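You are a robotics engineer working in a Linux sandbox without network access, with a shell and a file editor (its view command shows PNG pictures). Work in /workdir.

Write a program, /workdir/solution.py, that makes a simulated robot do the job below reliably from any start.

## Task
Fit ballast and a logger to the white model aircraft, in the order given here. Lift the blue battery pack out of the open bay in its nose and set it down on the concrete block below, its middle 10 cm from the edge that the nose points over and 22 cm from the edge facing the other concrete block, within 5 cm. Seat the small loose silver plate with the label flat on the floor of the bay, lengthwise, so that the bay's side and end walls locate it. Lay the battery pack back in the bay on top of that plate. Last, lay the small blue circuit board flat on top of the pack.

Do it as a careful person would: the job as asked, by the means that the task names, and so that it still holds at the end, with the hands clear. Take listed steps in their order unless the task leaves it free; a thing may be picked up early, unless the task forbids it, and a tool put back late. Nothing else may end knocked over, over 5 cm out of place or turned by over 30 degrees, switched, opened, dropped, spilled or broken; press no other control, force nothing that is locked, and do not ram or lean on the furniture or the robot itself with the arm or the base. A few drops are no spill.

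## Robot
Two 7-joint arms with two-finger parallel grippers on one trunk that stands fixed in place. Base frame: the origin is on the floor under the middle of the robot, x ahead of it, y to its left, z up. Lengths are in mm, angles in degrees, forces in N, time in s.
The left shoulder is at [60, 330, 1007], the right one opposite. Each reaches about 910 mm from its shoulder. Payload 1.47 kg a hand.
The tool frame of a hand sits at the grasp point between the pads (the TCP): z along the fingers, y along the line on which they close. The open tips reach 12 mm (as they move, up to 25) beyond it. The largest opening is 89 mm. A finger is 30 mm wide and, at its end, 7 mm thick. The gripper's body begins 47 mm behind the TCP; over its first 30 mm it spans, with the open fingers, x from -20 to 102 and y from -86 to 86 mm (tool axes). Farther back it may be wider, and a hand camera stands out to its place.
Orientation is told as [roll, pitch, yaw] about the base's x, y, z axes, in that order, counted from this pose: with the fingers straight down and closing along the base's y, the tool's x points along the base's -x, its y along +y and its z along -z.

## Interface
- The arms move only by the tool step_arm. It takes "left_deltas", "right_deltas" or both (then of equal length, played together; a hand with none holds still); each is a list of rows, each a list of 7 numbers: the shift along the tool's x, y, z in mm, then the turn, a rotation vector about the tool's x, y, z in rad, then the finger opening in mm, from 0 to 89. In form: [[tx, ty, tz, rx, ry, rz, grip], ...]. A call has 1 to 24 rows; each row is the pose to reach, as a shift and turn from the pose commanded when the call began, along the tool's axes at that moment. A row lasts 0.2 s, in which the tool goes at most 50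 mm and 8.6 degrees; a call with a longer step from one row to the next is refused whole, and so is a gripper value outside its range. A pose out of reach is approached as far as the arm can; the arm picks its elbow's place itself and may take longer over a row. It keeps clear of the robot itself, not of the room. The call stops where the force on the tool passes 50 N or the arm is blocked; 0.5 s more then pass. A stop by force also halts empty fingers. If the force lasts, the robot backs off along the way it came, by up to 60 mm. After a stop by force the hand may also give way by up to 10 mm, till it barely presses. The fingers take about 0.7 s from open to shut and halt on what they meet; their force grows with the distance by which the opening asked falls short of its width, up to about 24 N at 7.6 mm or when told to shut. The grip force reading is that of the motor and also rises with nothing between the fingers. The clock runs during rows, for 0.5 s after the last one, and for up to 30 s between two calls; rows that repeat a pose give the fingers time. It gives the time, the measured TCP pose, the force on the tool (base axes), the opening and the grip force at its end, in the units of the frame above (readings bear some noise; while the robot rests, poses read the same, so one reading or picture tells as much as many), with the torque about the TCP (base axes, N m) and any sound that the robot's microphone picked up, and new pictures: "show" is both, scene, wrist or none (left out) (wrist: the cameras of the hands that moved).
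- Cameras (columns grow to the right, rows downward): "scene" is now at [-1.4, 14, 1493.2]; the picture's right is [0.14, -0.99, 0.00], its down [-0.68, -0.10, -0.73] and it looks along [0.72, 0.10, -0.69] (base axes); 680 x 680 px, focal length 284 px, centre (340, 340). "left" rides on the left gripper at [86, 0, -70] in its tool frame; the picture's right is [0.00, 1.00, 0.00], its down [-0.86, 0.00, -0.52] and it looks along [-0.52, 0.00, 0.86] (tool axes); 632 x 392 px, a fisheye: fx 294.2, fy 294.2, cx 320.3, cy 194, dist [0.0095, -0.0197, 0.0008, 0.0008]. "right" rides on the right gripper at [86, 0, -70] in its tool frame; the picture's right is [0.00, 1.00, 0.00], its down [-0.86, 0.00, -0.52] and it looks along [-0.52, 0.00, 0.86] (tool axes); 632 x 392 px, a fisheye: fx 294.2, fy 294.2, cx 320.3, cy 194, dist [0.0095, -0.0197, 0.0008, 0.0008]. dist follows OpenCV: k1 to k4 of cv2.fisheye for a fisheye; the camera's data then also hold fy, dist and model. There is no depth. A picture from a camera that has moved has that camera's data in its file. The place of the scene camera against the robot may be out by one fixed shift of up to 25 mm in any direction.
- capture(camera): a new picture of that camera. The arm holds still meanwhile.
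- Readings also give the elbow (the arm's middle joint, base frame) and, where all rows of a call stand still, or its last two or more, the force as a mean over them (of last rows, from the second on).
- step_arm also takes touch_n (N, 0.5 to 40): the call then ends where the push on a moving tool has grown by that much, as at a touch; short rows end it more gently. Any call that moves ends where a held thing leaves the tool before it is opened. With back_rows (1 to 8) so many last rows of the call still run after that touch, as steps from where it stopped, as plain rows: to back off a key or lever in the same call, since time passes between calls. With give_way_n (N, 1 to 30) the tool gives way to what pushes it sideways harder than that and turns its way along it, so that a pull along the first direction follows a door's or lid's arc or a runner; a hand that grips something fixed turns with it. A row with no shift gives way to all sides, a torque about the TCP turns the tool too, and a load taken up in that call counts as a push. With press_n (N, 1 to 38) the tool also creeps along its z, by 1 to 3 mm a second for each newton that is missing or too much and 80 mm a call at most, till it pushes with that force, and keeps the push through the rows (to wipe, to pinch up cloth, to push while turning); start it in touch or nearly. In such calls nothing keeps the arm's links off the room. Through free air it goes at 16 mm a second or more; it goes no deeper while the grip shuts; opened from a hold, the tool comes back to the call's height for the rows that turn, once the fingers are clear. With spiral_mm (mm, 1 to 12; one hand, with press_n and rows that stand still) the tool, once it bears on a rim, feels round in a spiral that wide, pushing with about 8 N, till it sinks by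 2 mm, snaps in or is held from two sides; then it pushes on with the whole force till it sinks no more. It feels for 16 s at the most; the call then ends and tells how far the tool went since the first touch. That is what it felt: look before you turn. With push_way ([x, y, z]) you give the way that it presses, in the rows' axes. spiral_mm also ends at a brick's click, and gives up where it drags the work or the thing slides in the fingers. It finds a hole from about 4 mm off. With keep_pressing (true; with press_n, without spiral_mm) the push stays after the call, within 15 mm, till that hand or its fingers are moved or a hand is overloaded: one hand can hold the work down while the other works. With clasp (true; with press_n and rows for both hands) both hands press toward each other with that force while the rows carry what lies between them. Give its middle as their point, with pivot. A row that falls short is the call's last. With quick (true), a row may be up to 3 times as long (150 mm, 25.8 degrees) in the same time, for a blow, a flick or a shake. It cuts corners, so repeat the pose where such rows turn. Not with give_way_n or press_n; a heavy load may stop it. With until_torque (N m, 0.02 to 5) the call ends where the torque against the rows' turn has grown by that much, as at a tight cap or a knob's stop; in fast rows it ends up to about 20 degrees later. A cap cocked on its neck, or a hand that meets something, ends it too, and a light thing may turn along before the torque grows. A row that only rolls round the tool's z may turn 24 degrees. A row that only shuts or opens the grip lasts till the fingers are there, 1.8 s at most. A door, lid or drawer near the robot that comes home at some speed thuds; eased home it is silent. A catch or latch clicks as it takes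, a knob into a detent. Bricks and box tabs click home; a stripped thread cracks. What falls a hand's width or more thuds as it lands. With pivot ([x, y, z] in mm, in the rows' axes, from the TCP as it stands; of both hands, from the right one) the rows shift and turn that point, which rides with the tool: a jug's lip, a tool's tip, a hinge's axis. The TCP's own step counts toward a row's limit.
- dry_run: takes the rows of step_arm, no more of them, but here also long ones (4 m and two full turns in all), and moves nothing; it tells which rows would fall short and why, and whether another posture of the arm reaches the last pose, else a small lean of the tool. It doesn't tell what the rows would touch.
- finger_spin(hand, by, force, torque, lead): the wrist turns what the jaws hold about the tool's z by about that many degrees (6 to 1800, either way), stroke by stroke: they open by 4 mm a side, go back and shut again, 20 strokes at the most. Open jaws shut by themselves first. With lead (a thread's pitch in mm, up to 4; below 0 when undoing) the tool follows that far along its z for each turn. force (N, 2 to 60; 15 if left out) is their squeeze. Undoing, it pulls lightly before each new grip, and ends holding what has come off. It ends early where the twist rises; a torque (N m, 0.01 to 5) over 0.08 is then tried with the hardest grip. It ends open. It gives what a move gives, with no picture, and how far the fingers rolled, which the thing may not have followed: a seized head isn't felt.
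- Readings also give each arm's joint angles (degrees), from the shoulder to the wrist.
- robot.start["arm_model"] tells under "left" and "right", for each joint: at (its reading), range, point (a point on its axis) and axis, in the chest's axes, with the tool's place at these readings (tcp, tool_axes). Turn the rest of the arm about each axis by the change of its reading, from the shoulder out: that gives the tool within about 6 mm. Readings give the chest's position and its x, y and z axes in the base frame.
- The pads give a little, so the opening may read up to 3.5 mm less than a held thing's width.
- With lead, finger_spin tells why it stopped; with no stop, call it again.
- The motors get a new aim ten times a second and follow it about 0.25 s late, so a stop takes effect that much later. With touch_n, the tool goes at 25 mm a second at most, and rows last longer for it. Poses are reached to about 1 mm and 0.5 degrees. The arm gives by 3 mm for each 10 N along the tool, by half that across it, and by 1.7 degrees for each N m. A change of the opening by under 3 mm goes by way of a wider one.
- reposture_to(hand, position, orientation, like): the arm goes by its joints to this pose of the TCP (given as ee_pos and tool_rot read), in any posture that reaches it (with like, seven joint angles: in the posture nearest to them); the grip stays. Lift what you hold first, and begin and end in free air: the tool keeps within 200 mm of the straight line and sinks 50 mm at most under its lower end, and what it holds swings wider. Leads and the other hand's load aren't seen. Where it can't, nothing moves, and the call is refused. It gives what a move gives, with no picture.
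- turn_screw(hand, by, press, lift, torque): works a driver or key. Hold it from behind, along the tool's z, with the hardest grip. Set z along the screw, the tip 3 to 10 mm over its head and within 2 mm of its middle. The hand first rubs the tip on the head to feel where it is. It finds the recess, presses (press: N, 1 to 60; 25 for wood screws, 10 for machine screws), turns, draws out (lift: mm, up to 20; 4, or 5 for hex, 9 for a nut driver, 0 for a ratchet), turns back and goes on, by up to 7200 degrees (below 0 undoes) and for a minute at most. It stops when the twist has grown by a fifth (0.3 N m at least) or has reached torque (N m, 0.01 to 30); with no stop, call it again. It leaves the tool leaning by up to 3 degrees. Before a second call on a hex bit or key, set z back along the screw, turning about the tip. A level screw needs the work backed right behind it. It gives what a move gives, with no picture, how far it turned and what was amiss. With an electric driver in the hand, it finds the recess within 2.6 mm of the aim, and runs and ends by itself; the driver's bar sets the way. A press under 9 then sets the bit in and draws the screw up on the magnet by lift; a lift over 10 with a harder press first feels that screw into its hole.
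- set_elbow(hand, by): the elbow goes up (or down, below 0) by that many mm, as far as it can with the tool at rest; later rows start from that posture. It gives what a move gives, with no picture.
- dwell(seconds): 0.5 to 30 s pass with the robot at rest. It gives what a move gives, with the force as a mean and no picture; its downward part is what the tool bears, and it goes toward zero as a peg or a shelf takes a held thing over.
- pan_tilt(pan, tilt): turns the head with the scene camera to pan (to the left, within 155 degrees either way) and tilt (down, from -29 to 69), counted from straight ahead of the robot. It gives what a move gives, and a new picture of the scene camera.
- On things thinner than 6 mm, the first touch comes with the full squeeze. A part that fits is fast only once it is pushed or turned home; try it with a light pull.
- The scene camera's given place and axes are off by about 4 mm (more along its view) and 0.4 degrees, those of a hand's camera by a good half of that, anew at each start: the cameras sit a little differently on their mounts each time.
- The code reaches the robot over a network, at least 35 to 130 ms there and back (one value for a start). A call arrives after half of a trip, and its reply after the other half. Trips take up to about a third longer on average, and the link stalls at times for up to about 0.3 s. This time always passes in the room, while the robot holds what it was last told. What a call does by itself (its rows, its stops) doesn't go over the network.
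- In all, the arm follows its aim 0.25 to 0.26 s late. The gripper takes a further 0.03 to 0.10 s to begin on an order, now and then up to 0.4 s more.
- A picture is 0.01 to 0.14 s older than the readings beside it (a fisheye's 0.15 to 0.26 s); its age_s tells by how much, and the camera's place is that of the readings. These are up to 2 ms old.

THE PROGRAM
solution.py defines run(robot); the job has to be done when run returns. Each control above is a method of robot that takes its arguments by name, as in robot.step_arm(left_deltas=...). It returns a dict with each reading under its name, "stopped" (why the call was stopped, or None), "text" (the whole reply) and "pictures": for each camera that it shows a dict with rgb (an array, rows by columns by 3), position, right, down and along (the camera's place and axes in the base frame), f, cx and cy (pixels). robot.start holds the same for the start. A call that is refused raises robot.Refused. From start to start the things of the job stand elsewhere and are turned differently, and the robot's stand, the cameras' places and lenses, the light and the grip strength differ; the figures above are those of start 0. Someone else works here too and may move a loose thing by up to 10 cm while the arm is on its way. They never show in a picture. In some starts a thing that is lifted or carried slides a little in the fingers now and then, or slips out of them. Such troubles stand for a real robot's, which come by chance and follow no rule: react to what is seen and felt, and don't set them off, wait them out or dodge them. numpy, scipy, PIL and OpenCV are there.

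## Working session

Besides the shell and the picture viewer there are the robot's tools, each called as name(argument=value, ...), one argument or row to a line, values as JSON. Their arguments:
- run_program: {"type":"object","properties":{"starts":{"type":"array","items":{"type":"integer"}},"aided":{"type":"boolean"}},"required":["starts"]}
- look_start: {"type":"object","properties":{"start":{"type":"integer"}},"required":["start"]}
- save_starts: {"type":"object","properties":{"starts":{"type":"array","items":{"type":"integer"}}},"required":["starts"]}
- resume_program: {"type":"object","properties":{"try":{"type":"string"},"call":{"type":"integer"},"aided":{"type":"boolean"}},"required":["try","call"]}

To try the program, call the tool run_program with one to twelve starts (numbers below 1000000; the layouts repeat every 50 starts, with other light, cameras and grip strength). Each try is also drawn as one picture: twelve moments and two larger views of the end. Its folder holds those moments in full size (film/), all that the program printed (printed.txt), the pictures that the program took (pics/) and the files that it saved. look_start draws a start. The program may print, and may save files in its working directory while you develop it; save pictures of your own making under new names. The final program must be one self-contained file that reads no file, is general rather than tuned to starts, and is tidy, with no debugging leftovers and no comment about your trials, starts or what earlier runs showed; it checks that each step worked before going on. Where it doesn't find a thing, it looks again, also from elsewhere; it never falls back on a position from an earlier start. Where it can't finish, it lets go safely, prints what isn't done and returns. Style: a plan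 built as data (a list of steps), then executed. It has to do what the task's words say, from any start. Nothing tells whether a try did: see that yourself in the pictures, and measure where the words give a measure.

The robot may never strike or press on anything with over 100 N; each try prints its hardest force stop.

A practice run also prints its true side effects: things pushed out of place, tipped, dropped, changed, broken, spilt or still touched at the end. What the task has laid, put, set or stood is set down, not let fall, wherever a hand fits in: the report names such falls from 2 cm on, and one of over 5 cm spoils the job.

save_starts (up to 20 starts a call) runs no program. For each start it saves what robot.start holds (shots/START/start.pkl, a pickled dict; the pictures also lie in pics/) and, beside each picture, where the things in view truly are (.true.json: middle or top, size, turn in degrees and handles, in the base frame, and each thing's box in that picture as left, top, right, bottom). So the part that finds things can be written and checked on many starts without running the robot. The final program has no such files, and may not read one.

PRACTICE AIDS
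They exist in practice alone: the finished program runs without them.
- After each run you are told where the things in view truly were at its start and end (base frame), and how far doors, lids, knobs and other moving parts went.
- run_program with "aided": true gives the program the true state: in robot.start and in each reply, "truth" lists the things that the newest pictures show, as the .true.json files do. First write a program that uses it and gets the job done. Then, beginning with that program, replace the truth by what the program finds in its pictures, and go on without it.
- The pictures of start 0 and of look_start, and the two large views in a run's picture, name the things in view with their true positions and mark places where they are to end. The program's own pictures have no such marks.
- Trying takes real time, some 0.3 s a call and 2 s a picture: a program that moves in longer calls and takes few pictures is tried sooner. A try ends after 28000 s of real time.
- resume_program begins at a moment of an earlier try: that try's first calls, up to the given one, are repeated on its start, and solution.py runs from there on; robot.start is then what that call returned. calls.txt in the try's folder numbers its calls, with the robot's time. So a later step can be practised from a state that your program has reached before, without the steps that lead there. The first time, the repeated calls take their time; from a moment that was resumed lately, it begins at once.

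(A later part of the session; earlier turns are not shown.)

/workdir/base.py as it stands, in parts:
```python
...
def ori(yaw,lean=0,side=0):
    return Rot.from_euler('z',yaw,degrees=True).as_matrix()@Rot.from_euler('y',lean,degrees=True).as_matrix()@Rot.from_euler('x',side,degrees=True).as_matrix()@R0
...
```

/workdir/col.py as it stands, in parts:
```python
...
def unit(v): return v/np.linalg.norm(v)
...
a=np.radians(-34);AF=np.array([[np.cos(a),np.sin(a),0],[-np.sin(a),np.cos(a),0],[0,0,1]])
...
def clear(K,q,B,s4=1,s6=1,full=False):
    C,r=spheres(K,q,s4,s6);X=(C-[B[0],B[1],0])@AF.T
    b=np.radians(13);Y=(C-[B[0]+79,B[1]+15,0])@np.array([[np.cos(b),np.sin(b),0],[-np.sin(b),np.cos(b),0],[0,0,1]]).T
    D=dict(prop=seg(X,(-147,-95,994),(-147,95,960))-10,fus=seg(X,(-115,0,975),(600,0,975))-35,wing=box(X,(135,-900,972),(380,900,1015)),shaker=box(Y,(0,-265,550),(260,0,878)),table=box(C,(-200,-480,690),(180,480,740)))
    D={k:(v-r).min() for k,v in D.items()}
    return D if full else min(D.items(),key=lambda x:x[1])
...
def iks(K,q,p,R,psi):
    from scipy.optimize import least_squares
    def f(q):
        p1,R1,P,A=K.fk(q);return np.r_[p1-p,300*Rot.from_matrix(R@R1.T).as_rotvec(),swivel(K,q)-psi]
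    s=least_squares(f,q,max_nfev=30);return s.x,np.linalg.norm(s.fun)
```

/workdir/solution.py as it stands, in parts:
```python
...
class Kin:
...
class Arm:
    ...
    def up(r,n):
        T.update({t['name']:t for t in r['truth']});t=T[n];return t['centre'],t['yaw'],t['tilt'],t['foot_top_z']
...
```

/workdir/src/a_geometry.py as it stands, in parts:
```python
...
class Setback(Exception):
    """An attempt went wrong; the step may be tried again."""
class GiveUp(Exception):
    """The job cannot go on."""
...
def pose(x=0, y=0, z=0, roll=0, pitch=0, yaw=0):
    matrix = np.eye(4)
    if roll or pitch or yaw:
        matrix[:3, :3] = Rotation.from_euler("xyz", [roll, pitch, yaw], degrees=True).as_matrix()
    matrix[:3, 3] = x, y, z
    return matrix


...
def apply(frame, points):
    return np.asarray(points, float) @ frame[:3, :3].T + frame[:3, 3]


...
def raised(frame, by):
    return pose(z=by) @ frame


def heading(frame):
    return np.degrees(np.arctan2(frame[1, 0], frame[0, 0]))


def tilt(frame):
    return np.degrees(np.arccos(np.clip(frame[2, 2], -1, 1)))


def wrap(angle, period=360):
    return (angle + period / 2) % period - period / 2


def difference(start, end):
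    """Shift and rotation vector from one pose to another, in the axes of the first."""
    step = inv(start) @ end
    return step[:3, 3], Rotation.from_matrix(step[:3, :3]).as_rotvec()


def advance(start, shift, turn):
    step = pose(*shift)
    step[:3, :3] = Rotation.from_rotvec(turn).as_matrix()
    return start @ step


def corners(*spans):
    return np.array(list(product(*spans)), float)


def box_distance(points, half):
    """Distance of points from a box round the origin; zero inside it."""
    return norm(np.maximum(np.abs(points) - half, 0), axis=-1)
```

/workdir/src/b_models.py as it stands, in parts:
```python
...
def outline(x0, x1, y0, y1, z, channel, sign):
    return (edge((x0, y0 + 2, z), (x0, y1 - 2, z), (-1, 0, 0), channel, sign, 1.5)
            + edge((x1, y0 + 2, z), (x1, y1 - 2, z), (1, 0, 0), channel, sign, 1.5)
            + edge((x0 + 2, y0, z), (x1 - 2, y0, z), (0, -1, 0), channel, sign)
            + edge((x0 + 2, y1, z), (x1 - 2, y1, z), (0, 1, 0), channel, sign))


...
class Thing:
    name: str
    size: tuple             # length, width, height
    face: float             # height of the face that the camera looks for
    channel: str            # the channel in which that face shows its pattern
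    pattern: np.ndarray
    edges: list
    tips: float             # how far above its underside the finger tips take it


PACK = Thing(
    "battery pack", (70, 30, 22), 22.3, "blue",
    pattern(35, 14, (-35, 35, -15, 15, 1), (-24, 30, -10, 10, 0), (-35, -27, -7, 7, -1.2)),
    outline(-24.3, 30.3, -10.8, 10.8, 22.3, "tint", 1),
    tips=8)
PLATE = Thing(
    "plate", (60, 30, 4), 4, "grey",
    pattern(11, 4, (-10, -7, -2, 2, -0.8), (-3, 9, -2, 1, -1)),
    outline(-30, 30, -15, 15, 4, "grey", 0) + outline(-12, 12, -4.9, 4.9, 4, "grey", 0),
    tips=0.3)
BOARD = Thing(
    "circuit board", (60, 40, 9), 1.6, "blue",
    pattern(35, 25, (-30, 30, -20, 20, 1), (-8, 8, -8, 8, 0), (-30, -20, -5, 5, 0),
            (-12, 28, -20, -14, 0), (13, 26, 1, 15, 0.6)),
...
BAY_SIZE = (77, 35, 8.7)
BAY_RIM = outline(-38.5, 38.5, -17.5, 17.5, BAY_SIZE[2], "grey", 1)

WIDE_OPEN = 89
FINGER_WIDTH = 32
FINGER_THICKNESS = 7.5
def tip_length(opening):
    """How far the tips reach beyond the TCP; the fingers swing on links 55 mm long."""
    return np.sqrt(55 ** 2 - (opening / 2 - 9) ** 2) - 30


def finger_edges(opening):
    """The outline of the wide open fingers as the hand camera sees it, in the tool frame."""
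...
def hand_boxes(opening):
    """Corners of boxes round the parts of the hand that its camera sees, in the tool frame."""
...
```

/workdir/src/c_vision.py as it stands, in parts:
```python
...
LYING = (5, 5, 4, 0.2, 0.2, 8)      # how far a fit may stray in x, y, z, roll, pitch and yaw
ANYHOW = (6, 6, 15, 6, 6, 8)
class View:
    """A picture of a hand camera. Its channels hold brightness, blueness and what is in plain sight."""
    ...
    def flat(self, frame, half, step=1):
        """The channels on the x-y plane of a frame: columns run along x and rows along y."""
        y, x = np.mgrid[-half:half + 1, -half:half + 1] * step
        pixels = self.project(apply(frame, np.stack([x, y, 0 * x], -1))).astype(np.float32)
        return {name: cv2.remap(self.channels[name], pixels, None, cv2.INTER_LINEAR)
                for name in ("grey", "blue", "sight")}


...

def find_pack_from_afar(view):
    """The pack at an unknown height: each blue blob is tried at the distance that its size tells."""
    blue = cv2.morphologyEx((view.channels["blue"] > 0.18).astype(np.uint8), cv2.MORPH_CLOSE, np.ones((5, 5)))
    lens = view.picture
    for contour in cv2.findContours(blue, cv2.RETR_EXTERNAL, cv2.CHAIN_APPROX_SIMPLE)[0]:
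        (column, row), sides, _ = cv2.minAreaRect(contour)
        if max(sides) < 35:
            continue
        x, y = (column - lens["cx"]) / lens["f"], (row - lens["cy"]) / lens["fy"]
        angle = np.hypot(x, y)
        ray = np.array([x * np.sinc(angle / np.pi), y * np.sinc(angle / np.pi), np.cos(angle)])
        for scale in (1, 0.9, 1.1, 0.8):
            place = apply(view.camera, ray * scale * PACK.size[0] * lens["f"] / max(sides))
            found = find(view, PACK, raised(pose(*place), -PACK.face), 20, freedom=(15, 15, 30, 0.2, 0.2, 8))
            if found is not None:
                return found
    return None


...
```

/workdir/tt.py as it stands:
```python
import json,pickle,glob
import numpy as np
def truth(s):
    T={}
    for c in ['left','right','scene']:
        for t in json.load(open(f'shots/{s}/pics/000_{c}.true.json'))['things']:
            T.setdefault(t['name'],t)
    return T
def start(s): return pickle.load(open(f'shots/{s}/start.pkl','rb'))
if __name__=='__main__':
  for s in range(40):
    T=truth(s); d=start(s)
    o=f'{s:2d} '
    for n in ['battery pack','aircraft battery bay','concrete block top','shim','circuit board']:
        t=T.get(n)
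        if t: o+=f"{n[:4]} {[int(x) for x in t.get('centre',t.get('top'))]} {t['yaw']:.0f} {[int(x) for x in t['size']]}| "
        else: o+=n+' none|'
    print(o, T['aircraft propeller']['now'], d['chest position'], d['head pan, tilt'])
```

```bash
cd /workdir; python3 - <<'E'
s=open('src/c_vision.py').read()
i=s.index('def find_pack_from_afar')
s=s[:i]+'''def find_from_afar(view, thing):
    """A blue thing at an unknown height: each blue blob is tried at the distance its size tells."""
    blue = cv2.morphologyEx((view.channels["blue"] > 0.13).astype(np.uint8), cv2.MORPH_CLOSE, np.ones((5, 5)))
    lens = view.picture
    for contour in cv2.findContours(blue, cv2.RETR_EXTERNAL, cv2.CHAIN_APPROX_SIMPLE)[0]:
        (column, row), sides, _ = cv2.minAreaRect(contour)
        if max(sides) < 20:
            continue
        x, y = (column - lens["cx"]) / lens["f"], (row - lens["cy"]) / lens["fy"]
        angle = np.hypot(x, y)
        ray = np.array([x * np.sinc(angle / np.pi), y * np.sinc(angle / np.pi), np.cos(angle)])
        for scale in (1, 0.9, 1.1):
            face = pose(*apply(view.camera, ray * scale * thing.size[0] * lens["f"] / max(sides)))
            found = find(view, thing, raised(face, -thing.face), 20, freedom=(30, 30, 60, 0.2, 0.2, 8))
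            if found is not None:
                return found
    return None


def find_block(view, level):
    """The frame of the block's near corner, or None; level lies on its top and heads like the nose.

    The frame's x axis points out over the edge under the nose and its y axis toward the other
    block, so the top lies where both are negative.
    """
    def corner_score(maps):
        shade = np.log(maps["grey"] + 0.05) - 4 * maps["blue"]
        in_sight = cv2.erode(maps["sight"], np.ones((5, 5))) * (np.abs(maps["blue"]) < 0.15)
        fall_y, fall_x = (np.clip(-slope / 0.05, -1, 1) * in_sight for slope in np.gradient(shade))
        nose_edge = cv2.blur(fall_x, (1, 100), anchor=(0, 99))
        side_edge = cv2.blur(fall_y, (100, 1), anchor=(99, 0))
        return np.minimum(nose_edge, side_edge) / 2 + (nose_edge + side_edge) / 4

    corner, score = best_match(view.flat(level, 175, 3), corner_score, level, 220, range(-40, 41, 2), 3)
    return corner if score > 0.6 else None

'''
open('src/c_vision.py','w').write(s)
s=open('src/b_models.py').read()
s=s.replace('outline(-24.3, 30.3, -10.8, 10.8,','outline(-24.8, 29.6, -10.75, 10.75,').replace('(-24, 30, -10, 10, 0)','(-24, 29, -10, 10, 0)')
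s=s.replace("the finger tips take it\n","the finger tips take it\n    lean: float = 0         # the lean of the hand that suits it best\n").replace("tips=8)","tips=8, lean=10)")
s=s.replace('''WIDE_OPEN = 89''','''# What the arm has to keep off: the frame and half size of boxes, in the frame of the bay's floor
# (x toward the nose).
OBSTACLES = {
    "propeller": (pose(147, 0, -17), (10, 98, 28)),
    "fuselage": (pose(-220, 0, -15), (380, 33, 36)),
    "wing": (pose(-258, 0, 0), (123, 900, 22)),
    "shaker": (pose(-243, -61, -280, yaw=47), (130, 133, 164)),
    "blower": (pose(-343, 270, -404, yaw=13), (70, 70, 45)),
}
SHAFT = (45, 180)           # where the hand passes between propeller, fuselage and wing

WIDE_OPEN = 89''')
open('src/b_models.py','w').write(s)
E
cat > src/d_arm.py <<'E'

# ---------------------------------------------------------------- the arm

class Arm:
    """One arm: its readings, its moves, its hand camera and a model that foresees its posture."""

    def __init__(self, robot, side):
        self.robot, self.side, self.reading = robot, side, robot.start
        model, chest = robot.start["arm_model"][side], np.array(robot.start["chest position"])
        self.model_joints, self.limits = np.array(model["at"]), np.array(model["range"])
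        self.model_points, self.model_axes = model["point"] + chest, unit(np.array(model["axis"]))
        self.model_tool = self.aim = self.tool
        self.opening = WIDE_OPEN
        self.load = None        # the width of what the fingers hold
        camera = np.eye(4)
        camera[:3] = np.transpose([robot.start["pictures"][side][key]
                                   for key in ("right", "down", "along", "position")])
        self.mount = advance(pose(), *difference(self.tool, camera))
        self.open_pictures = [robot.start["pictures"][side]]

    @property
    def tool(self):
        return pose(*self.reading[self.side + "_ee_pos"], *self.reading[self.side + "_tool_rot"]) @ FINGERS_DOWN

    @property
    def joints(self):
        return np.array(self.reading[self.side + "_joint angles"], float)

    @property
    def width(self):
        return self.reading[self.side + "_grip_width"]

    # ---- model

    def chain(self, joints):
        """The tool's pose, and a point on each joint's axis and that axis."""
        turns = Rotation.from_rotvec(self.model_axes * np.radians(joints - self.model_joints)[:, None])
        frame, points, axes = np.eye(4), [], []
        for turn, point, axis in zip(turns.as_matrix(), self.model_points, self.model_axes):
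            points.append(apply(frame, point))
            axes.append(frame[:3, :3] @ axis)
            step = pose(*(point - turn @ point))
            step[:3, :3] = turn
            frame = frame @ step
        return frame @ self.model_tool, np.array(points), np.array(axes)

    def solve(self, joints, target):
        """The joints that the least motion brings to the target, or None if it is out of reach."""
        for _ in range(20):
            tool, points, axes = self.chain(joints)
            shift, turn = difference(tool, target)
            miss = np.r_[tool[:3, :3] @ shift / 300, tool[:3, :3] @ turn]
            if norm(miss) < 0.002:
                within = (joints > self.limits[:, 0] + 10) & (joints < self.limits[:, 1] - 10)
                return joints if within.all() and joints[3] > 38 else None
            jacobian = np.vstack([np.cross(axes, tool[:3, 3] - points).T / 300, axes.T])
            change = jacobian.T @ np.linalg.solve(jacobian @ jacobian.T + 1e-4 * np.eye(6), miss)
            joints = joints + np.degrees(change) * min(1, 0.3 / np.abs(change).max())
        return None

    def spheres(self, joints):
        """Centres and radii of spheres that cover the arm from the elbow to the knuckles."""
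        tool, points, axes = self.chain(joints)
        elbow, wrist = points[3], points[4]
        forearm = axes[4] * np.sign(axes[4] @ (elbow - wrist))
        hand = apply(tool, [(0, 0, -247), (0, 0, -95), (97, 0, -88), (45, 0, -130), (0, 55, -65), (0, -55, -65)])
        links = [(elbow, elbow + 60 * axes[3], 50),
                 (elbow + 60 * axes[3], wrist + 260 * forearm + 40 * axes[3], 48),
                 (wrist + 260 * forearm, wrist + 110 * forearm, 45),
                 (wrist + 100 * forearm + 35 * axes[5], wrist + 60 * axes[5], 43),
                 (wrist, hand[0], 48), (hand[0], hand[1], 48), (hand[2], hand[3], 28), (hand[4], hand[5], 24)]
        return (np.vstack([np.linspace(start, end, 5) for start, end, _ in links]),
                np.repeat([radius for _, _, radius in links], 5))

    def postures(self, stops):
        """Foresee the joints along straight moves through the stops; ends with None if out of reach."""
        joints, here = self.joints, self.aim
        for stop in stops:
            shift, turn = difference(here, stop)
            count = int(max(norm(shift) / 50, np.degrees(norm(turn)) / 15)) + 1
            for part in np.arange(1, count + 1) / count:
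                joints = self.solve(joints, advance(here, shift * part, turn * part))
                yield joints
                if joints is None:
                    return
            here = stop

    # ---- moves

    def move(self, target=None, step=35, opening=None, wait=0, **options):
        """Go straight to the target at step mm a row. Returns whether a touch ended the move."""
        target = self.aim if target is None else target
        self.opening = self.opening if opening is None else opening
        while True:
            shift, turn = difference(self.aim, target)
            needed = int(max(norm(shift) / step, np.degrees(norm(turn)) / 7)) + 1
            count = min(needed, 24 - wait)
            parts = [row / needed for row in range(1, count + 1)] + [count / needed] * wait
            rows = [np.r_[shift * part, turn * part, self.opening].tolist() for part in parts]
            self.reading = self.robot.step_arm(**{self.side + "_deltas": rows}, **options)
            self.aim = advance(self.aim, shift * parts[-1], turn * parts[-1])
            stopped = self.reading["stopped"]
            short = norm(self.aim[:3, 3] - self.tool[:3, 3]) > 10
            if stopped or short:
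                self.aim = self.tool
            if self.load is not None and self.width < self.load - 5:
                self.load = None
                raise Setback("it slipped out of the fingers")
            if stopped and "touch_n" in options and "as was asked" in stopped:
                return True
            if stopped or short:
                raise Setback(stopped or "the arm fell short")
            if count == needed:
                return False

    def settle(self, target):
        """Go slowly to the target and take out what error is left."""
        self.move(target, step=12, wait=1)
        for _ in range(2):
            error = target[:3, 3] - self.tool[:3, 3]
            if norm(error[:2]) < 0.6:
                break
            self.move(pose(*0.8 * error) @ self.aim)

    def feel_down(self, depth, step=1.5):
        """Go down by at most depth. Returns whether something was touched."""
        return self.move(raised(self.aim, -depth), step=step, touch_n=3)

    def reposture(self, target, like):
        angles = Rotation.from_matrix((target @ FINGERS_DOWN)[:3, :3]).as_euler("xyz", degrees=True)
        self.reading = self.robot.reposture_to(hand=self.side, position=target[:3, 3].tolist(),
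                                               orientation=angles.tolist(), like=list(like))
        self.aim = self.tool
        if self.reading["stopped"]:
            raise Setback(self.reading["stopped"])

    # ---- camera

    def look(self, held_boxes=()):
        """A picture taken once the arm is still. The hand and what it holds count as out of sight."""
        self.move(wait=1, show="wrist")
        picture = self.reading["pictures"][self.side]
        if self.opening == WIDE_OPEN:
            self.open_pictures.append(picture)
        hidden = [apply(self.tool, box) for box in (*hand_boxes(self.width), *held_boxes)]
        return View(picture, self.tool @ self.mount, hidden)

    def calibrate(self):
        """Find how the camera sits on the hand from where its pictures show the open fingers."""
        mean = dict(self.open_pictures[0], rgb=np.mean([each["rgb"] for each in self.open_pictures], axis=0))
        fingers, met = fit_edges(View(mean, self.mount), finger_edges(self.width), pose(),
                                 (3, 3, 3, 0.3, 0.3, 0.3), reaches=(8, 4, 2, 1))
        if met < 0.6:
            raise Setback("the fingers are not clear in the pictures")
        self.mount = inv(fingers) @ self.mount

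E
cat > src/e_job.py <<'E'

# ---------------------------------------------------------------- the job

ATTEMPTS = 8
CRUISE = 75                 # height of the TCP over block or bay on level moves
CLEARANCE = 12              # the least room between the arm and an obstacle
GRID = (250, 2)             # half size in cells and cell size of the map of the block's top

RIGHT_REST = pose(280, -420, 1280) @ FINGERS_DOWN
LOOKOUTS = [pose(x, y, 1200, pitch=30, yaw=150) @ FINGERS_DOWN
            for x, y in ((520, 80), (480, -60), (540, 220), (400, 80))]
ELBOW_INWARD = (112, 69, -103, 99, 84, 91, -58)


@dataclass(frozen=True)
class Place:
    on_block: bool          # whether it is told in the block's frame, or else in the bay's
    middle: tuple           # where the middle of the thing's underside belongs
    play: tuple             # how far off it may end along x, y and z
    rest: float = 0         # how far above it the fingers come to rest


PARKING = Place(True, (-100, -220, 0), (33, 33, 6))
HANDY_SPOT = Place(True, (-90, -90, 0), (50, 50, 6))
BAY_FLOOR = Place(False, (0, 0, 0), (10, 3.5, 4), rest=BAY_SIZE[2])
ON_PLATE = Place(False, (0, 0, PLATE.size[2]), (4.5, 3.5, 2))
ON_PACK = Place(False, (3, 0, PLATE.size[2] + PACK.size[2]), (8, 5, 5))


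@dataclass(frozen=True)
class Grip:
    turn: float             # of the hand against the thing: 0 or 180 across it, 90 or 270 along it
    lean: float
    shift: float            # along the pads, off the thing's middle
    width: float
    gap: float              # between each open finger and the thing

    def tool(self, tips):
        """The tool's pose in the thing's frame, with the tips' lowest corner at that height."""
        low_corner = 15 * np.sin(np.radians(self.lean))
        return (pose(yaw=self.turn) @ pose(self.shift, 0, tips + low_corner, pitch=self.lean)
                @ FINGERS_DOWN @ pose(z=-tip_length(self.width)))

    def room(self, points):
        """How near points in the thing's frame come to the ground that the fingers sweep."""
        local = apply(inv(pose(yaw=self.turn) @ pose(self.shift)), points)[:, :2]
        reach = self.width / 2 + self.gap + FINGER_THICKNESS
        return box_distance(local, (FINGER_WIDTH / 2, reach)).min(initial=99)


def levelled(frame):
    return pose(*frame[:3, 3], yaw=heading(frame))


def box_of(thing, frame, margin):
    length, width, height = thing.size
    x, y = length / 2 + margin, width / 2 + margin
    return apply(frame, corners((-x, x), (-y, y), (0, height)))


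class Job:
    def __init__(self, robot):
        self.arm, self.idle_arm = Arm(robot, "left"), Arm(robot, "right")
        self.bay = self.block = None
        self.seen = {}          # thing: where it was last seen
        self.held = self.grip = self.in_hand = None
        self.clutter = np.zeros((2 * GRID[0] + 1,) * 2, bool)

    # ---- getting about

    def is_upper(self, frame):
        return frame[2, 3] > self.bay[2, 3] - 40

    def cruising(self, tool):
        ground = self.bay if self.is_upper(tool) else self.block
        return raised(tool, ground[2, 3] + CRUISE - tool[2, 3])

    def in_shaft(self, height, lean, x=0, y=0):
        above_bay = height - self.bay[2, 3]
        return self.bay @ pose(SHAFT[0] + x, SHAFT[1] + y, above_bay, pitch=lean) @ FINGERS_DOWN

    def route(self, start, target):
        """Stops that lead to the target: level moves at cruising height, and the shaft between."""
        stops = [start, self.cruising(start), self.cruising(target), target]
        if self.is_upper(start) != self.is_upper(target):
            stops[2:2] = [self.in_shaft(end[2, 3], tilt(end @ FINGERS_DOWN)) for end in stops[1:3]]
        return [stop for before, stop, after in zip(stops, stops[1:], stops[2:])
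                if max(norm((stop - other)[:2, 3]) for other in (before, after)) > 5] + [target]

    def clearance(self, joints):
        centres, radii = self.arm.spheres(joints)
        return min((box_distance(apply(inv(self.bay @ frame), centres), half) - radii).min()
                   for frame, half in OBSTACLES.values())

    def can_visit(self, *targets):
        """Whether the arm gets to these poses in turn and keeps off the obstacles all the way."""
        stops = [stop for leg in zip((self.arm.aim, *targets), targets) for stop in self.route(*leg)]
        least = min(CLEARANCE, self.clearance(self.arm.joints) - 5)
        return all(joints is not None and self.clearance(joints) > least for joints in self.arm.postures(stops))

    def travel(self, target, opening=None):
        if not self.can_visit(target):
            raise Setback("there is no clear way for the arm")
        for stop in self.route(self.arm.aim, target):
            shift, turn = difference(self.arm.aim, stop)
            if stop is target or norm(shift) > 2 or norm(turn) > 0.02:
                self.arm.move(stop, opening=opening if stop is target else None)

    # ---- looking

    @property
    def holding(self):
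        return self.arm.load is not None

    def look(self):
        return self.arm.look([box_of(self.held, self.in_hand, 8)] if self.holding else [])

    def views(self, upper):
        """Views of the bay or of the block's top, from one place after another."""
        if upper:
            posts = [self.bay @ pose(x, y, z, pitch=15) @ FINGERS_DOWN for x, y, z in ((25, 0, 75), (45, 25, 95))]
        else:
            posts = [self.in_shaft(self.block[2, 3] + z, lean, x, y) for x, y, z, lean in
                     ((0, 0, 190, 25), (-30, 50, 110, 10), (10, -90, 80, 25), (-60, 20, 90, 35), (40, 0, 300, 35))]
        for post in posts:
            if self.can_visit(post):
                self.travel(post, None if self.holding else WIDE_OPEN)
                yield self.look()

    def note_clutter(self, view, thing=None):
        """Mark on the map what has a colour, as all things on the block but the plate have."""
        maps = view.flat(self.block, *GRID)
        coloured = np.abs(maps["blue"]) > 0.18
        if thing is not None:
            without = View(view.picture, view.camera, [box_of(thing, self.seen[thing], 3)])
            coloured &= without.flat(self.block, *GRID)["sight"] == 1
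        self.clutter = np.where(maps["sight"] == 1, coloured, self.clutter)

    def clutter_near(self, frame, thing):
        """Points on the block within a hand's reach of the frame that other things take up."""
        rows, columns = np.nonzero(self.clutter)
        points = apply(self.block, (np.c_[columns, rows, 0 * rows + GRID[0]] - GRID[0]) * GRID[1])
        if thing is not PLATE and PLATE in self.seen:
            plate = corners(range(-30, 31, 3), range(-15, 16, 3), [0])
            points = np.vstack([points, apply(self.seen[PLATE], plate)])
        return points[norm(points - frame[:3, 3], axis=1) < 130]

    def find_on_block(self, view, thing):
        return find(view, thing, self.block @ pose(-130, -160), 230)

    def locate(self, thing):
        """Look for the thing, first on the level where it was last seen and then on the other."""
        was_upper = thing in self.seen and self.is_upper(self.seen[thing])
        for upper in (was_upper, not was_upper):
            for view in self.views(upper):
                if upper:
                    height = ON_PACK.middle[2] if thing is BOARD else 2
                    found = find(view, thing, self.bay @ pose(z=height), 60, freedom=ANYHOW)
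                else:
                    found = self.find_on_block(view, thing)
                if found is not None:
                    self.seen[thing] = found
                    if not upper:
                        self.note_clutter(view, thing)
                    return found
        raise GiveUp(f"the {thing.name} is nowhere in sight")

    def survey_block(self):
        """Before something is set down: see how high the block is and what lies on it."""
        missing = {PLATE, BOARD} - {self.held}
        missing -= {thing for thing, frame in self.seen.items() if self.is_upper(frame)}
        for view in self.views(upper=False):
            if BOARD in missing and (board := find_from_afar(view, BOARD)) is not None:
                self.block[2, 3] = board[2, 3]
                missing.remove(BOARD)
            if PLATE in missing and (plate := self.find_on_block(view, PLATE)) is not None:
                self.seen[PLATE] = plate
                missing.remove(PLATE)
            self.note_clutter(view)
            if not missing:
                return

    def measure_bay(self):
        """Fit the rim of the empty bay, seen past the thing in the hand."""
        lean = self.grip.lean
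        for height in (90, 110):
            self.travel(self.bay @ pose(45 + 1.4 * lean, 0, height, pitch=lean) @ FINGERS_DOWN)
            bay, met = fit_edges(self.look(), BAY_RIM, self.bay, (3, 3, 0.3, 0.1, 0.1, 3), reaches=(2, 1.2, 1))
            if met > 0.6:
                self.bay = levelled(bay)
                return
        raise Setback("the rim of the empty bay is not clear")

    def frame_of(self, place):
        return (self.block if place.on_block else self.bay) @ pose(*place.middle)

    def lies_at(self, frame, place):
        local = inv(self.frame_of(place)) @ frame
        lengthwise = place.on_block or abs(wrap(heading(local), 180)) < 7
        return lengthwise and tilt(local) < 7 and (np.abs(local[:3, 3]) < place.play).all()

    # ---- picking up

    def goal_for(self, place, grip):
        """The thing's pose at a place in the bay, that way round which leaves the wrist to the nose."""
        return self.frame_of(place) @ pose(z=place.rest, yaw=-grip.turn)

    def suits(self, grip, thing, place, *via):
        """Whether the thing can be brought to the place in this grip."""
        return place.on_block or (grip.turn % 180 == 0 and self.can_visit(
            *via, self.goal_for(place, grip) @ grip.tool(thing.tips)))

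    def choose_grip(self, thing, place):
        """The plainest grip that has room for the fingers; one that suits the place comes first."""
        frame = levelled(self.seen[thing])
        points = apply(inv(frame), self.clutter_near(frame, thing))
        ranked = []
        for turn, shift in product((0, 180, 90, 270), (0, -7, 7, -14, 14)):
            width = thing.size[1] if turn % 180 == 0 else thing.size[0]
            swing = abs(wrap(heading(frame) + turn - heading(self.bay) - 15))
            gap = next((gap for gap in (7, 5, 3, 2) if Grip(turn, 0, shift, width, gap).room(points) > 2), None)
            if gap is not None and swing < 140:
                ranked += [(abs(lean - thing.lean) + abs(shift) + (7 - gap) ** 2 + swing / 20,
                            Grip(turn, lean, shift, width, gap)) for lean in (0, 5, 10, 15, 20, 30, 40)]
        makeshift = None
        for _, grip in sorted(ranked, key=lambda entry: entry[0]):
            tool = frame @ grip.tool(thing.tips)
            if (makeshift is None or grip.turn % 180 == 0) and self.can_visit(tool):
                if self.suits(grip, thing, place, tool):
                    return grip
                makeshift = makeshift or grip
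        if makeshift is None:
            raise Setback(f"there is no way to grip the {thing.name}")
        return makeshift

    def hover(self, thing, place):
        """Come over the thing and look at it again, until it lies where the hand expects it."""
        for _ in range(3):
            expected, grip = levelled(self.seen[thing]), self.choose_grip(thing, place)
            self.travel(self.cruising(expected @ grip.tool(thing.tips)), grip.width + 2 * grip.gap)
            view = self.look()
            found = find(view, thing, expected, 25, freedom=ANYHOW if self.is_upper(expected) else LYING)
            if found is None:
                break
            if abs(wrap(heading(found) - heading(expected))) > 90:
                found = found @ pose(yaw=180)
            self.seen[thing] = found
            if not self.is_upper(found):
                self.note_clutter(view, thing)
            shift, turn = difference(expected, levelled(found))
            points = apply(inv(found), self.clutter_near(found, thing))
            if norm(shift[:2]) < 8 and norm(turn) < 0.15 and grip.room(points) > 0:
                return levelled(found), grip
        raise Setback(f"the {thing.name} is no longer where it was")

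    def pick_up(self, thing, place):
        frame, grip = self.hover(thing, place)
        arm, upper = self.arm, self.is_upper(frame)
        if not upper:
            frame[2, 3] = self.block[2, 3]
        tips = max(thing.tips, self.bay[2, 3] + BAY_SIZE[2] + 1.5 - frame[2, 3]) if upper else thing.tips
        tool = frame @ grip.tool(tips)
        # The tips come out further as the fingers close. For a thin thing they first feel the ground.
        stretch = (tip_length(grip.width) - tip_length(arm.opening)) * -tool[2, 2]
        arm.settle(raised(tool, 14))
        touched = arm.feel_down(14 + (stretch + 5 if thing.tips < 1 else 0))
        error = arm.tool[2, 3] + stretch - tool[2, 3]
        if touched and error > 3:
            raise Setback(f"a finger came down on something beside the {thing.name}")
        if touched:
            frame = raised(frame, error)
            arm.move(raised(arm.aim, stretch + thing.tips))
        arm.move(opening=0, wait=1)
        if abs(arm.width - grip.width) > 3.5:
            arm.move(opening=grip.width + 2 * grip.gap, wait=1)
            raise Setback(f"the fingers missed the {thing.name}")
        arm.load, self.held, self.grip = grip.width, thing, grip
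        self.in_hand = inv(grip.tool(tips))
        self.in_hand[[0, 2], 3] = (inv(arm.tool) @ frame)[[0, 2], 3]
        arm.move(self.cruising(arm.aim), step=12)

    # ---- setting down

    def check_hold(self):
        """See how the thing now sits in the fingers: it may have slid or swung between the pads."""
        view = self.arm.look()
        view.channels["sight"][:] = 1
        slide, sink, swing = 8, (5 if self.held is PACK else 0.7), 8
        across = self.grip.turn % 180 == 0
        freedom = (slide, 1, sink, 0.5, swing, 1) if across else (1, slide, sink, swing, 0.5, 1)
        found = find(view, self.held, self.arm.tool @ self.in_hand, 25, [0], freedom)
        if found is None:
            raise Setback(f"the {self.held.name} does not sit in the fingers as it should")
        self.in_hand = inv(self.arm.tool) @ found

    def free_spot(self, place):
        """A pose on the block, near the middle of the place, with room for the thing and the hand."""
        middle = self.frame_of(place)
        points = self.clutter_near(middle, self.held)
        offsets = np.linspace(-0.75, 0.75, 7) * place.play[0]
        ranked = []
        for x, y, swing in product(offsets, offsets, range(-90, 106, 15)):
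            turn = swing - self.grip.turn
            goal = pose(*apply(middle, (x, y, 0)), yaw=heading(self.bay) + turn)
            local = apply(inv(goal), points)
            room = min(box_distance(local[:, :2], np.divide(self.held.size[:2], 2)).min(initial=99),
                       self.grip.room(local), Grip(0, 0, 0, self.held.size[1], 7).room(local))
            if room > 4:
                ranked.append((np.hypot(x, y) + 2 * max(0, 18 - room) + abs(wrap(turn, 180)) / 6, goal))
        for _, goal in sorted(ranked, key=lambda entry: entry[0]):
            if self.can_visit(goal @ inv(self.in_hand)):
                return goal
        raise Setback(f"there is no room to set the {self.held.name} down")

    def set_down(self, place):
        arm, thing = self.arm, self.held
        if place.on_block:
            self.survey_block()
        elif place is BAY_FLOOR:
            self.measure_bay()
        goal = self.free_spot(place) if place.on_block else self.goal_for(place, self.grip)
        self.travel(self.cruising(goal @ inv(self.in_hand)))
        self.seen[thing] = goal
        self.check_hold()
        tool = goal @ inv(self.in_hand)
        arm.settle(raised(tool, 10))
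        touched = arm.feel_down(22 if place.on_block else 15)
        error = arm.tool[2, 3] - tool[2, 3]
        if not touched or error > (8 if place.on_block else 2.8):
            raise Setback(f"the {thing.name} did not come to rest at the right height")
        if place.on_block:
            self.block[2, 3] += error
        arm.load = None
        # Opened just a little at first, the fingers still guide what has to sink between walls.
        for gap in (2, 6):
            arm.move(opening=self.grip.width + 2 * gap, wait=1)
        arm.move(self.cruising(arm.aim), step=12)

    # ---- the steps of the plan

    def make_ready(self):
        self.idle_arm.move(RIGHT_REST)
        self.arm.reposture(LOOKOUTS[0], ELBOW_INWARD)
        if np.abs(self.arm.joints - ELBOW_INWARD).max() > 25:
            raise Setback("the elbow did not swing inward")

    def find_aircraft(self):
        """The pack shows where the bay is; the nose is the end that points toward the robot."""
        for lookout in LOOKOUTS:
            self.arm.move(lookout)
            pack = find_from_afar(self.look(), PACK)
            if pack is not None:
                break
        else:
            raise GiveUp("the battery pack is nowhere in sight")
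        to_nose = pose(yaw=0 if pack[:2, 0] @ pack[:2, 3] < 0 else 180)
        self.seen[PACK], self.bay = pack, levelled(pack) @ to_nose
        next(self.views(upper=True), None)
        self.arm.calibrate()
        self.bay = levelled(self.locate(PACK)) @ to_nose

    def find_block(self):
        """The size of the board in the picture tells how far below the block's top lies."""
        for x, y in ((0, 0), (40, 50), (-30, 40)):
            self.travel(self.in_shaft(self.bay[2, 3] + CRUISE, 25, x, y))
            view = self.look()
            board = find_from_afar(view, BOARD)
            if board is not None:
                self.block = find_block(view, self.bay @ pose(*SHAFT, board[2, 3] - self.bay[2, 3]))
            if self.block is not None:
                return
        raise GiveUp("the block with the circuit board is nowhere in sight")

    def transfer(self, thing, place):
        """Bring the thing to the place, and end only when it is seen to lie there."""
        for _ in range(4):
            if not self.holding:
                if self.lies_at(self.locate(thing), place):
                    return
                self.pick_up(thing, place)
            self.set_down(place if self.suits(self.grip, thing, place) else HANDY_SPOT)
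        raise Setback(f"the {thing.name} does not lie as it should")

    def press_home(self, thing):
        """Press lightly on the thing; the height of the touch tells that it lies flat on the floor."""
        tool = self.bay @ Grip(0, self.grip.lean, 0, 0, 0).tool(thing.size[2])
        self.travel(self.cruising(tool), opening=0)
        self.arm.settle(raised(tool, 10))
        if not self.arm.feel_down(16) or abs(self.arm.tool[2, 3] - tool[2, 3]) > 2.5:
            self.transfer(thing, BAY_FLOOR)
            raise Setback(f"the {thing.name} does not feel seated")

    def withdraw(self):
        self.travel(self.in_shaft(self.bay[2, 3] + 150, 25, 60), WIDE_OPEN)

    def let_go(self):
        """After a failure: put down what is held, where that is safe, and get the hand clear."""
        if self.holding:
            self.set_down(HANDY_SPOT)
        if self.bay is not None:
            self.withdraw()


PLAN = [
    ("bring the arms into their working postures", Job.make_ready),
    ("find the aircraft's bay", Job.find_aircraft),
    ("find the concrete block", Job.find_block),
    ("set the battery pack down on the block", Job.transfer, PACK, PARKING),
    ("put the plate on the floor of the bay", Job.transfer, PLATE, BAY_FLOOR),
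    ("press the plate home", Job.press_home, PLATE),
    ("lay the battery pack on the plate", Job.transfer, PACK, ON_PLATE),
    ("lay the circuit board on the pack", Job.transfer, BOARD, ON_PACK),
    ("get the hand clear", Job.withdraw),
]


def attempt(robot, action, *arguments):
    """Carry out a step, again after each setback. Returns whether it worked."""
    for _ in range(ATTEMPTS):
        try:
            action(*arguments)
            return True
        except (Setback, robot.Refused) as setback:
            print("Setback:", setback)
        except GiveUp as reason:
            print("Cannot go on:", reason)
            break
    return False


def run(robot):
    job = Job(robot)
    for index, (title, action, *arguments) in enumerate(PLAN):
        if not attempt(robot, action, job, *arguments):
            attempt(robot, job.let_go)
            print("Not done:", "; ".join(step[0] for step in PLAN[index:]))
            return
        print("Done:", title)
E
cat > src/z_debug.py <<'E'


# ======== development wrapper
import pickle as _pk, sys as _sys, io as _io, builtins as _bi, traceback as _tb
_LOG=[];_TXT=[];_S={'truth':{},'t':0,'n':0}
def _p(*a): _TXT.append(f"{_S['t']:6.1f} "+' '.join(str(x) for x in a))
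def print(*a):
    _p('##',*a)
    if not str(a[0]).startswith('Done'): _bi.print(_S['t'],*a)
def _sh(m): return None if m is None else [round(float(x),1) for x in np.r_[m[:3,3],Rotation.from_matrix(m[:3,:3]).as_euler('xyz',degrees=True)]]
class _Rob:
    def __init__(s,r): s._r=r;s.start=r.start;s.Refused=r.Refused
    def __getattr__(s,n):
        f=getattr(s._r,n)
        def g(**k):
            r=f(**k);_S['t']=r.get('time',_S['t']);_S['n']+=1
            if r.get('pictures'): _S['truth']={t['name']:t for t in r.get('truth',[])}
            h='right' if 'right_deltas' in k or k.get('hand')=='right' else 'left'
            if h+'_ee_pos' in r:
                _p('   .',_S['n'],h[0],r[h+'_ee_pos'],r[h+'_tool_rot'],'w',r[h+'_grip_width'],r[h+'_grip_force'],'F',r[h+'_contact_force'],[int(x) for x in r[h+'_joint angles']],'T' if 'touch_n' in k else '','PIC' if r.get('pictures') else '',(r['stopped'] or '')[:150].replace('the force on the tool changed by as much as was asked','touch').split('; the commanded')[0],*[l for l in r['text'].split('\n') if 'sound' in l or 'heard' in l or 'microphone' in l])
            return r
        return g
_find,_best,_fit,_fb=find,best_match,fit_edges,find_block
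def best_match(*a,**k):
    r=_best(*a,**k);_S['score']=round(r[1],2);return r
def fit_edges(view,edges,*a,**k):
    r=_fit(view,edges,*a,**k);_S['met']=round(r[1],2)
    if edges is BAY_RIM: _p('bay',getattr(view,'id',None),_sh(r[0]),_S['met'],'true',_S['truth'].get('aircraft battery bay',{}).get('top'))
    if edges[0][3]=='dark': _p('calib',_sh(r[0]),_S['met'])
    return r
def find_block(v,l):
    r=_fb(v,l);_p('block',_sh(r),_S['score'],None if r is None else _sh(r@pose(-100,-220)));return r
def find(view,thing,guess,radius,*a,**k):
    _S['met']=None
    r=_find(view,thing,guess,radius,*a,**k)
    t=_S['truth'].get('shim' if 'plate' in thing.name else thing.name)
    who=_sys._getframe(1).f_code.co_name
    c=None if r is None else _sh(r@pose(z=thing.size[2]/2))
    _p('find',who,'v',getattr(view,'id',None),thing.name,c,'s',_S['score'],'m',_S['met'],*(('true',t['centre'],t['yaw'],t['tilt']) if t else ()),*(('ERR',np.round(np.array(c[:3])-t['centre'],1)) if t and c else ()))
    if hasattr(view,'id'): _LOG[view.id]['finds'].append((who,thing.name,guess,radius,a,k,r))
    return r
_look=Arm.look
def _lk(s,*a,**k):
    v=_look(s,*a,**k);v.id=len(_LOG)
    p=dict(v.picture);p['rgb']=cv2.imencode('.png',p['rgb'])[1]
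    _LOG.append(dict(picture=p,camera=v.camera,tool=s.tool,width=s.width,held=a,load=s.load,truth=_S['truth'],t=_S['t'],finds=[]));return v
Arm.look=_lk
_cg=Job.choose_grip
def _cgw(s,*a,**k):
    g=_cg(s,*a,**k);_p(g);return g
Job.choose_grip=_cgw
_run=run
def run(robot):
    try: _run(_Rob(robot))
    except Exception: print(_tb.format_exc())
    open('log.txt','w').write('\n'.join(_TXT)+'\n');_pk.dump(_LOG,open('views.pkl','wb'))
E
cat > build.sh <<'E'
cat src/[a-e]_*.py > clean.py
if [ "$1" = clean ]; then cp clean.py solution.py; else cat clean.py src/z_debug.py $1 > solution.py; fi
python3 -c "import solution"
E
sh build.sh; python3 -c "
from tt import *
from base import *
from col import *
K=Kin(start(0),'left')
for psi in (75,80,85,90):
  print(np.round(iks(K,np.array([95,45,-110,73,47,116,-31.]),np.array([520,80,1200.]),ori(150,30),psi)[0]))
"
```

```text
[ 106.   53. -125.   98.   65.   89.  -40.]
[ 103.   57. -126.   98.   69.   93.  -41.]
[ 100.   60. -128.   97.   72.   96.  -42.]
[  97.   63. -130.   97.   75.   99.  -43.]
```

```bash
cd /workdir; ls; wc -l src/*; cat build.sh; cat src/a_geometry.py src/b_models.py
```

```text
base.py
build.sh
cam.py
clean.py
col.py
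e1.py
e2.py
e3.py
kin.py
mk.sh
mont.py
pics
runs
shots
solution.py
src
start0
t1.py
t2.py
t3.py
t4.py
t5.py
t6.py
t7.py
tt.py
v
   86 src/a_geometry.py
  107 src/b_models.py
  171 src/c_vision.py
  156 src/d_arm.py
  438 src/e_job.py
   56 src/z_debug.py
 1014 total
cat src/[a-e]_*.py > clean.py
if [ "$1" = clean ]; then cp clean.py solution.py; else cat clean.py src/z_debug.py $1 > solution.py; fi
python3 -c "import solution"
"""Fit ballast and a logger to the model aircraft.

The left arm does the work. Its elbow is swung inward, so that the forearm passes under the
nose, and it travels between bay and block through a free shaft beside the fuselage. Every
thing is located by the hand camera right before it is gripped, again in the fingers before
it is set down, and once more after it has been let go.

Lengths are in mm and angles in degrees. Poses are 4 x 4 matrices in the base frame.
A thing's frame lies in the middle of its underside, with x along its length.
"""
from dataclasses import dataclass
from itertools import product

import cv2
import numpy as np
from numpy.linalg import inv, norm
from scipy.ndimage import map_coordinates
from scipy.optimize import least_squares
from scipy.spatial.transform import Rotation


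class Setback(Exception):
    """An attempt went wrong; the step may be tried again."""


class GiveUp(Exception):
    """The job cannot go on."""


# ---------------------------------------------------------------- geometry

def pose(x=0, y=0, z=0, roll=0, pitch=0, yaw=0):
    matrix = np.eye(4)
    if roll or pitch or yaw:
        matrix[:3, :3] = Rotation.from_euler("xyz", [roll, pitch, yaw], degrees=True).as_matrix()
    matrix[:3, 3] = x, y, z
    return matrix


FINGERS_DOWN = pose(pitch=180)


def apply(frame, points):
    return np.asarray(points, float) @ frame[:3, :3].T + frame[:3, 3]


def unit(vectors):
    return vectors / norm(vectors, axis=-1, keepdims=True)


def raised(frame, by):
    return pose(z=by) @ frame


def heading(frame):
    return np.degrees(np.arctan2(frame[1, 0], frame[0, 0]))


def tilt(frame):
    return np.degrees(np.arccos(np.clip(frame[2, 2], -1, 1)))


def wrap(angle, period=360):
    return (angle + period / 2) % period - period / 2


def difference(start, end):
    """Shift and rotation vector from one pose to another, in the axes of the first."""
    step = inv(start) @ end
    return step[:3, 3], Rotation.from_matrix(step[:3, :3]).as_rotvec()


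def advance(start, shift, turn):
    step = pose(*shift)
    step[:3, :3] = Rotation.from_rotvec(turn).as_matrix()
    return start @ step


def corners(*spans):
    return np.array(list(product(*spans)), float)


def box_distance(points, half):
    """Distance of points from a box round the origin; zero inside it."""
    return norm(np.maximum(np.abs(points) - half, 0), axis=-1)


# ---------------------------------------------------------------- what things look like

def edge(start, end, outward, channel, sign, spacing=2.5):
    """Samples of a straight edge. Going outward, the channel rises (1), falls (-1) or either (0)."""
    start, end = np.array(start, float), np.array(end, float)
    count = max(2, int(norm(end - start) / spacing))
    return [(point, unit(end - start), outward, channel, sign)
            for point in np.linspace(start, end, count)]


def outline(x0, x1, y0, y1, z, channel, sign):
    return (edge((x0, y0 + 2, z), (x0, y1 - 2, z), (-1, 0, 0), channel, sign, 1.5)
            + edge((x1, y0 + 2, z), (x1, y1 - 2, z), (1, 0, 0), channel, sign, 1.5)
            + edge((x0 + 2, y0, z), (x1 - 2, y0, z), (0, -1, 0), channel, sign)
            + edge((x0 + 2, y1, z), (x1 - 2, y1, z), (0, 1, 0), channel, sign))


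def pattern(half_x, half_y, *patches):
    """A template at 1 px per mm, painted from (x0, x1, y0, y1, value) patches."""
    y, x = np.mgrid[-half_y:half_y + 1, -half_x:half_x + 1]
    image = np.zeros(x.shape, np.float32)
    for x0, x1, y0, y1, value in patches:
        image[(x >= x0) & (x <= x1) & (y >= y0) & (y <= y1)] = value
    image = cv2.GaussianBlur(image, (0, 0), 1)
    return (image - image.mean()) / image.std()


@dataclass(frozen=True, eq=False)
class Thing:
    name: str
    size: tuple             # length, width, height
    face: float             # height of the face that the camera looks for
    channel: str            # the channel in which that face shows its pattern
    pattern: np.ndarray
    edges: list
    tips: float             # how far above its underside the finger tips take it
    lean: float = 0         # the lean of the hand that suits it best


PACK = Thing(
    "battery pack", (70, 30, 22), 22.3, "blue",
    pattern(35, 14, (-35, 35, -15, 15, 1), (-24, 29, -10, 10, 0), (-35, -27, -7, 7, -1.2)),
    outline(-24.8, 29.6, -10.75, 10.75, 22.3, "tint", 1),
    tips=8, lean=10)
PLATE = Thing(
    "plate", (60, 30, 4), 4, "grey",
    pattern(11, 4, (-10, -7, -2, 2, -0.8), (-3, 9, -2, 1, -1)),
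    outline(-30, 30, -15, 15, 4, "grey", 0) + outline(-12, 12, -4.9, 4.9, 4, "grey", 0),
    tips=0.3)
BOARD = Thing(
    "circuit board", (60, 40, 9), 1.6, "blue",
    pattern(35, 25, (-30, 30, -20, 20, 1), (-8, 8, -8, 8, 0), (-30, -20, -5, 5, 0),
            (-12, 28, -20, -14, 0), (13, 26, 1, 15, 0.6)),
    edge((-27, 20, 1.6), (27, 20, 1.6), (0, 1, 0), "tint", -1)
    + edge((-28, -20, 1.6), (-19, -20, 1.6), (0, -1, 0), "tint", -1, 1)
    + edge((30, -9, 1.6), (30, 18, 1.6), (1, 0, 0), "tint", -1)
    + edge((-30, 9, 1.6), (-30, 18, 1.6), (-1, 0, 0), "tint", -1, 1.5)
    + edge((-30, -18, 1.6), (-30, -9, 1.6), (-1, 0, 0), "tint", -1, 1.5),
    tips=0.2)

BAY_SIZE = (77, 35, 8.7)
BAY_RIM = outline(-38.5, 38.5, -17.5, 17.5, BAY_SIZE[2], "grey", 1)

# What the arm has to keep off: the frame and half size of boxes, in the frame of the bay's floor
# (x toward the nose).
OBSTACLES = {
    "propeller": (pose(147, 0, -17), (10, 98, 28)),
    "fuselage": (pose(-220, 0, -15), (380, 33, 36)),
    "wing": (pose(-258, 0, 0), (123, 900, 22)),
    "shaker": (pose(-243, -61, -280, yaw=47), (130, 133, 164)),
    "blower": (pose(-343, 270, -404, yaw=13), (70, 70, 45)),
}
SHAFT = (45, 180)           # where the hand passes between propeller, fuselage and wing

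WIDE_OPEN = 89
FINGER_WIDTH = 32
FINGER_THICKNESS = 7.5


def tip_length(opening):
    """How far the tips reach beyond the TCP; the fingers swing on links 55 mm long."""
    return np.sqrt(55 ** 2 - (opening / 2 - 9) ** 2) - 30


def finger_edges(opening):
    """The outline of the wide open fingers as the hand camera sees it, in the tool frame."""
    edges = []
    for side in (1, -1):
        pad = side * opening / 2
        back = pad + side * 7.1
        edges += edge((16, pad + side * 2.8, 10.5), (16, pad + side * 5.6, 10.5), (0, 0, 1), "dark", -1, 0.5)
        edges += edge((10, pad, 11), (-10, pad, 11), (0, 0, 1), "dark", -1, 2)
        edges += edge((-13.6, pad, 6), (-13.6, pad, -20), (-1, 0, 0), "dark", -1, 2)
        edges += edge((16, back, 9), (16, back, 1), (0, side, 0), "dark", -1, 1.3)
    return edges


def hand_boxes(opening):
    """Corners of boxes round the parts of the hand that its camera sees, in the tool frame."""
    tip, pad = tip_length(opening), opening / 2
    boxes = [corners((-20, 40), (-60, 60), (-60, -45))]
    for side in (1, -1):
        boxes.append(corners((-16, 17), (side * pad, side * (pad + 11)), (tip - 45, tip)))
        boxes.append(corners((-16, 20), (side * (pad + 3), side * (pad + 45)), (-60, tip - 32)))
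    return boxes
```

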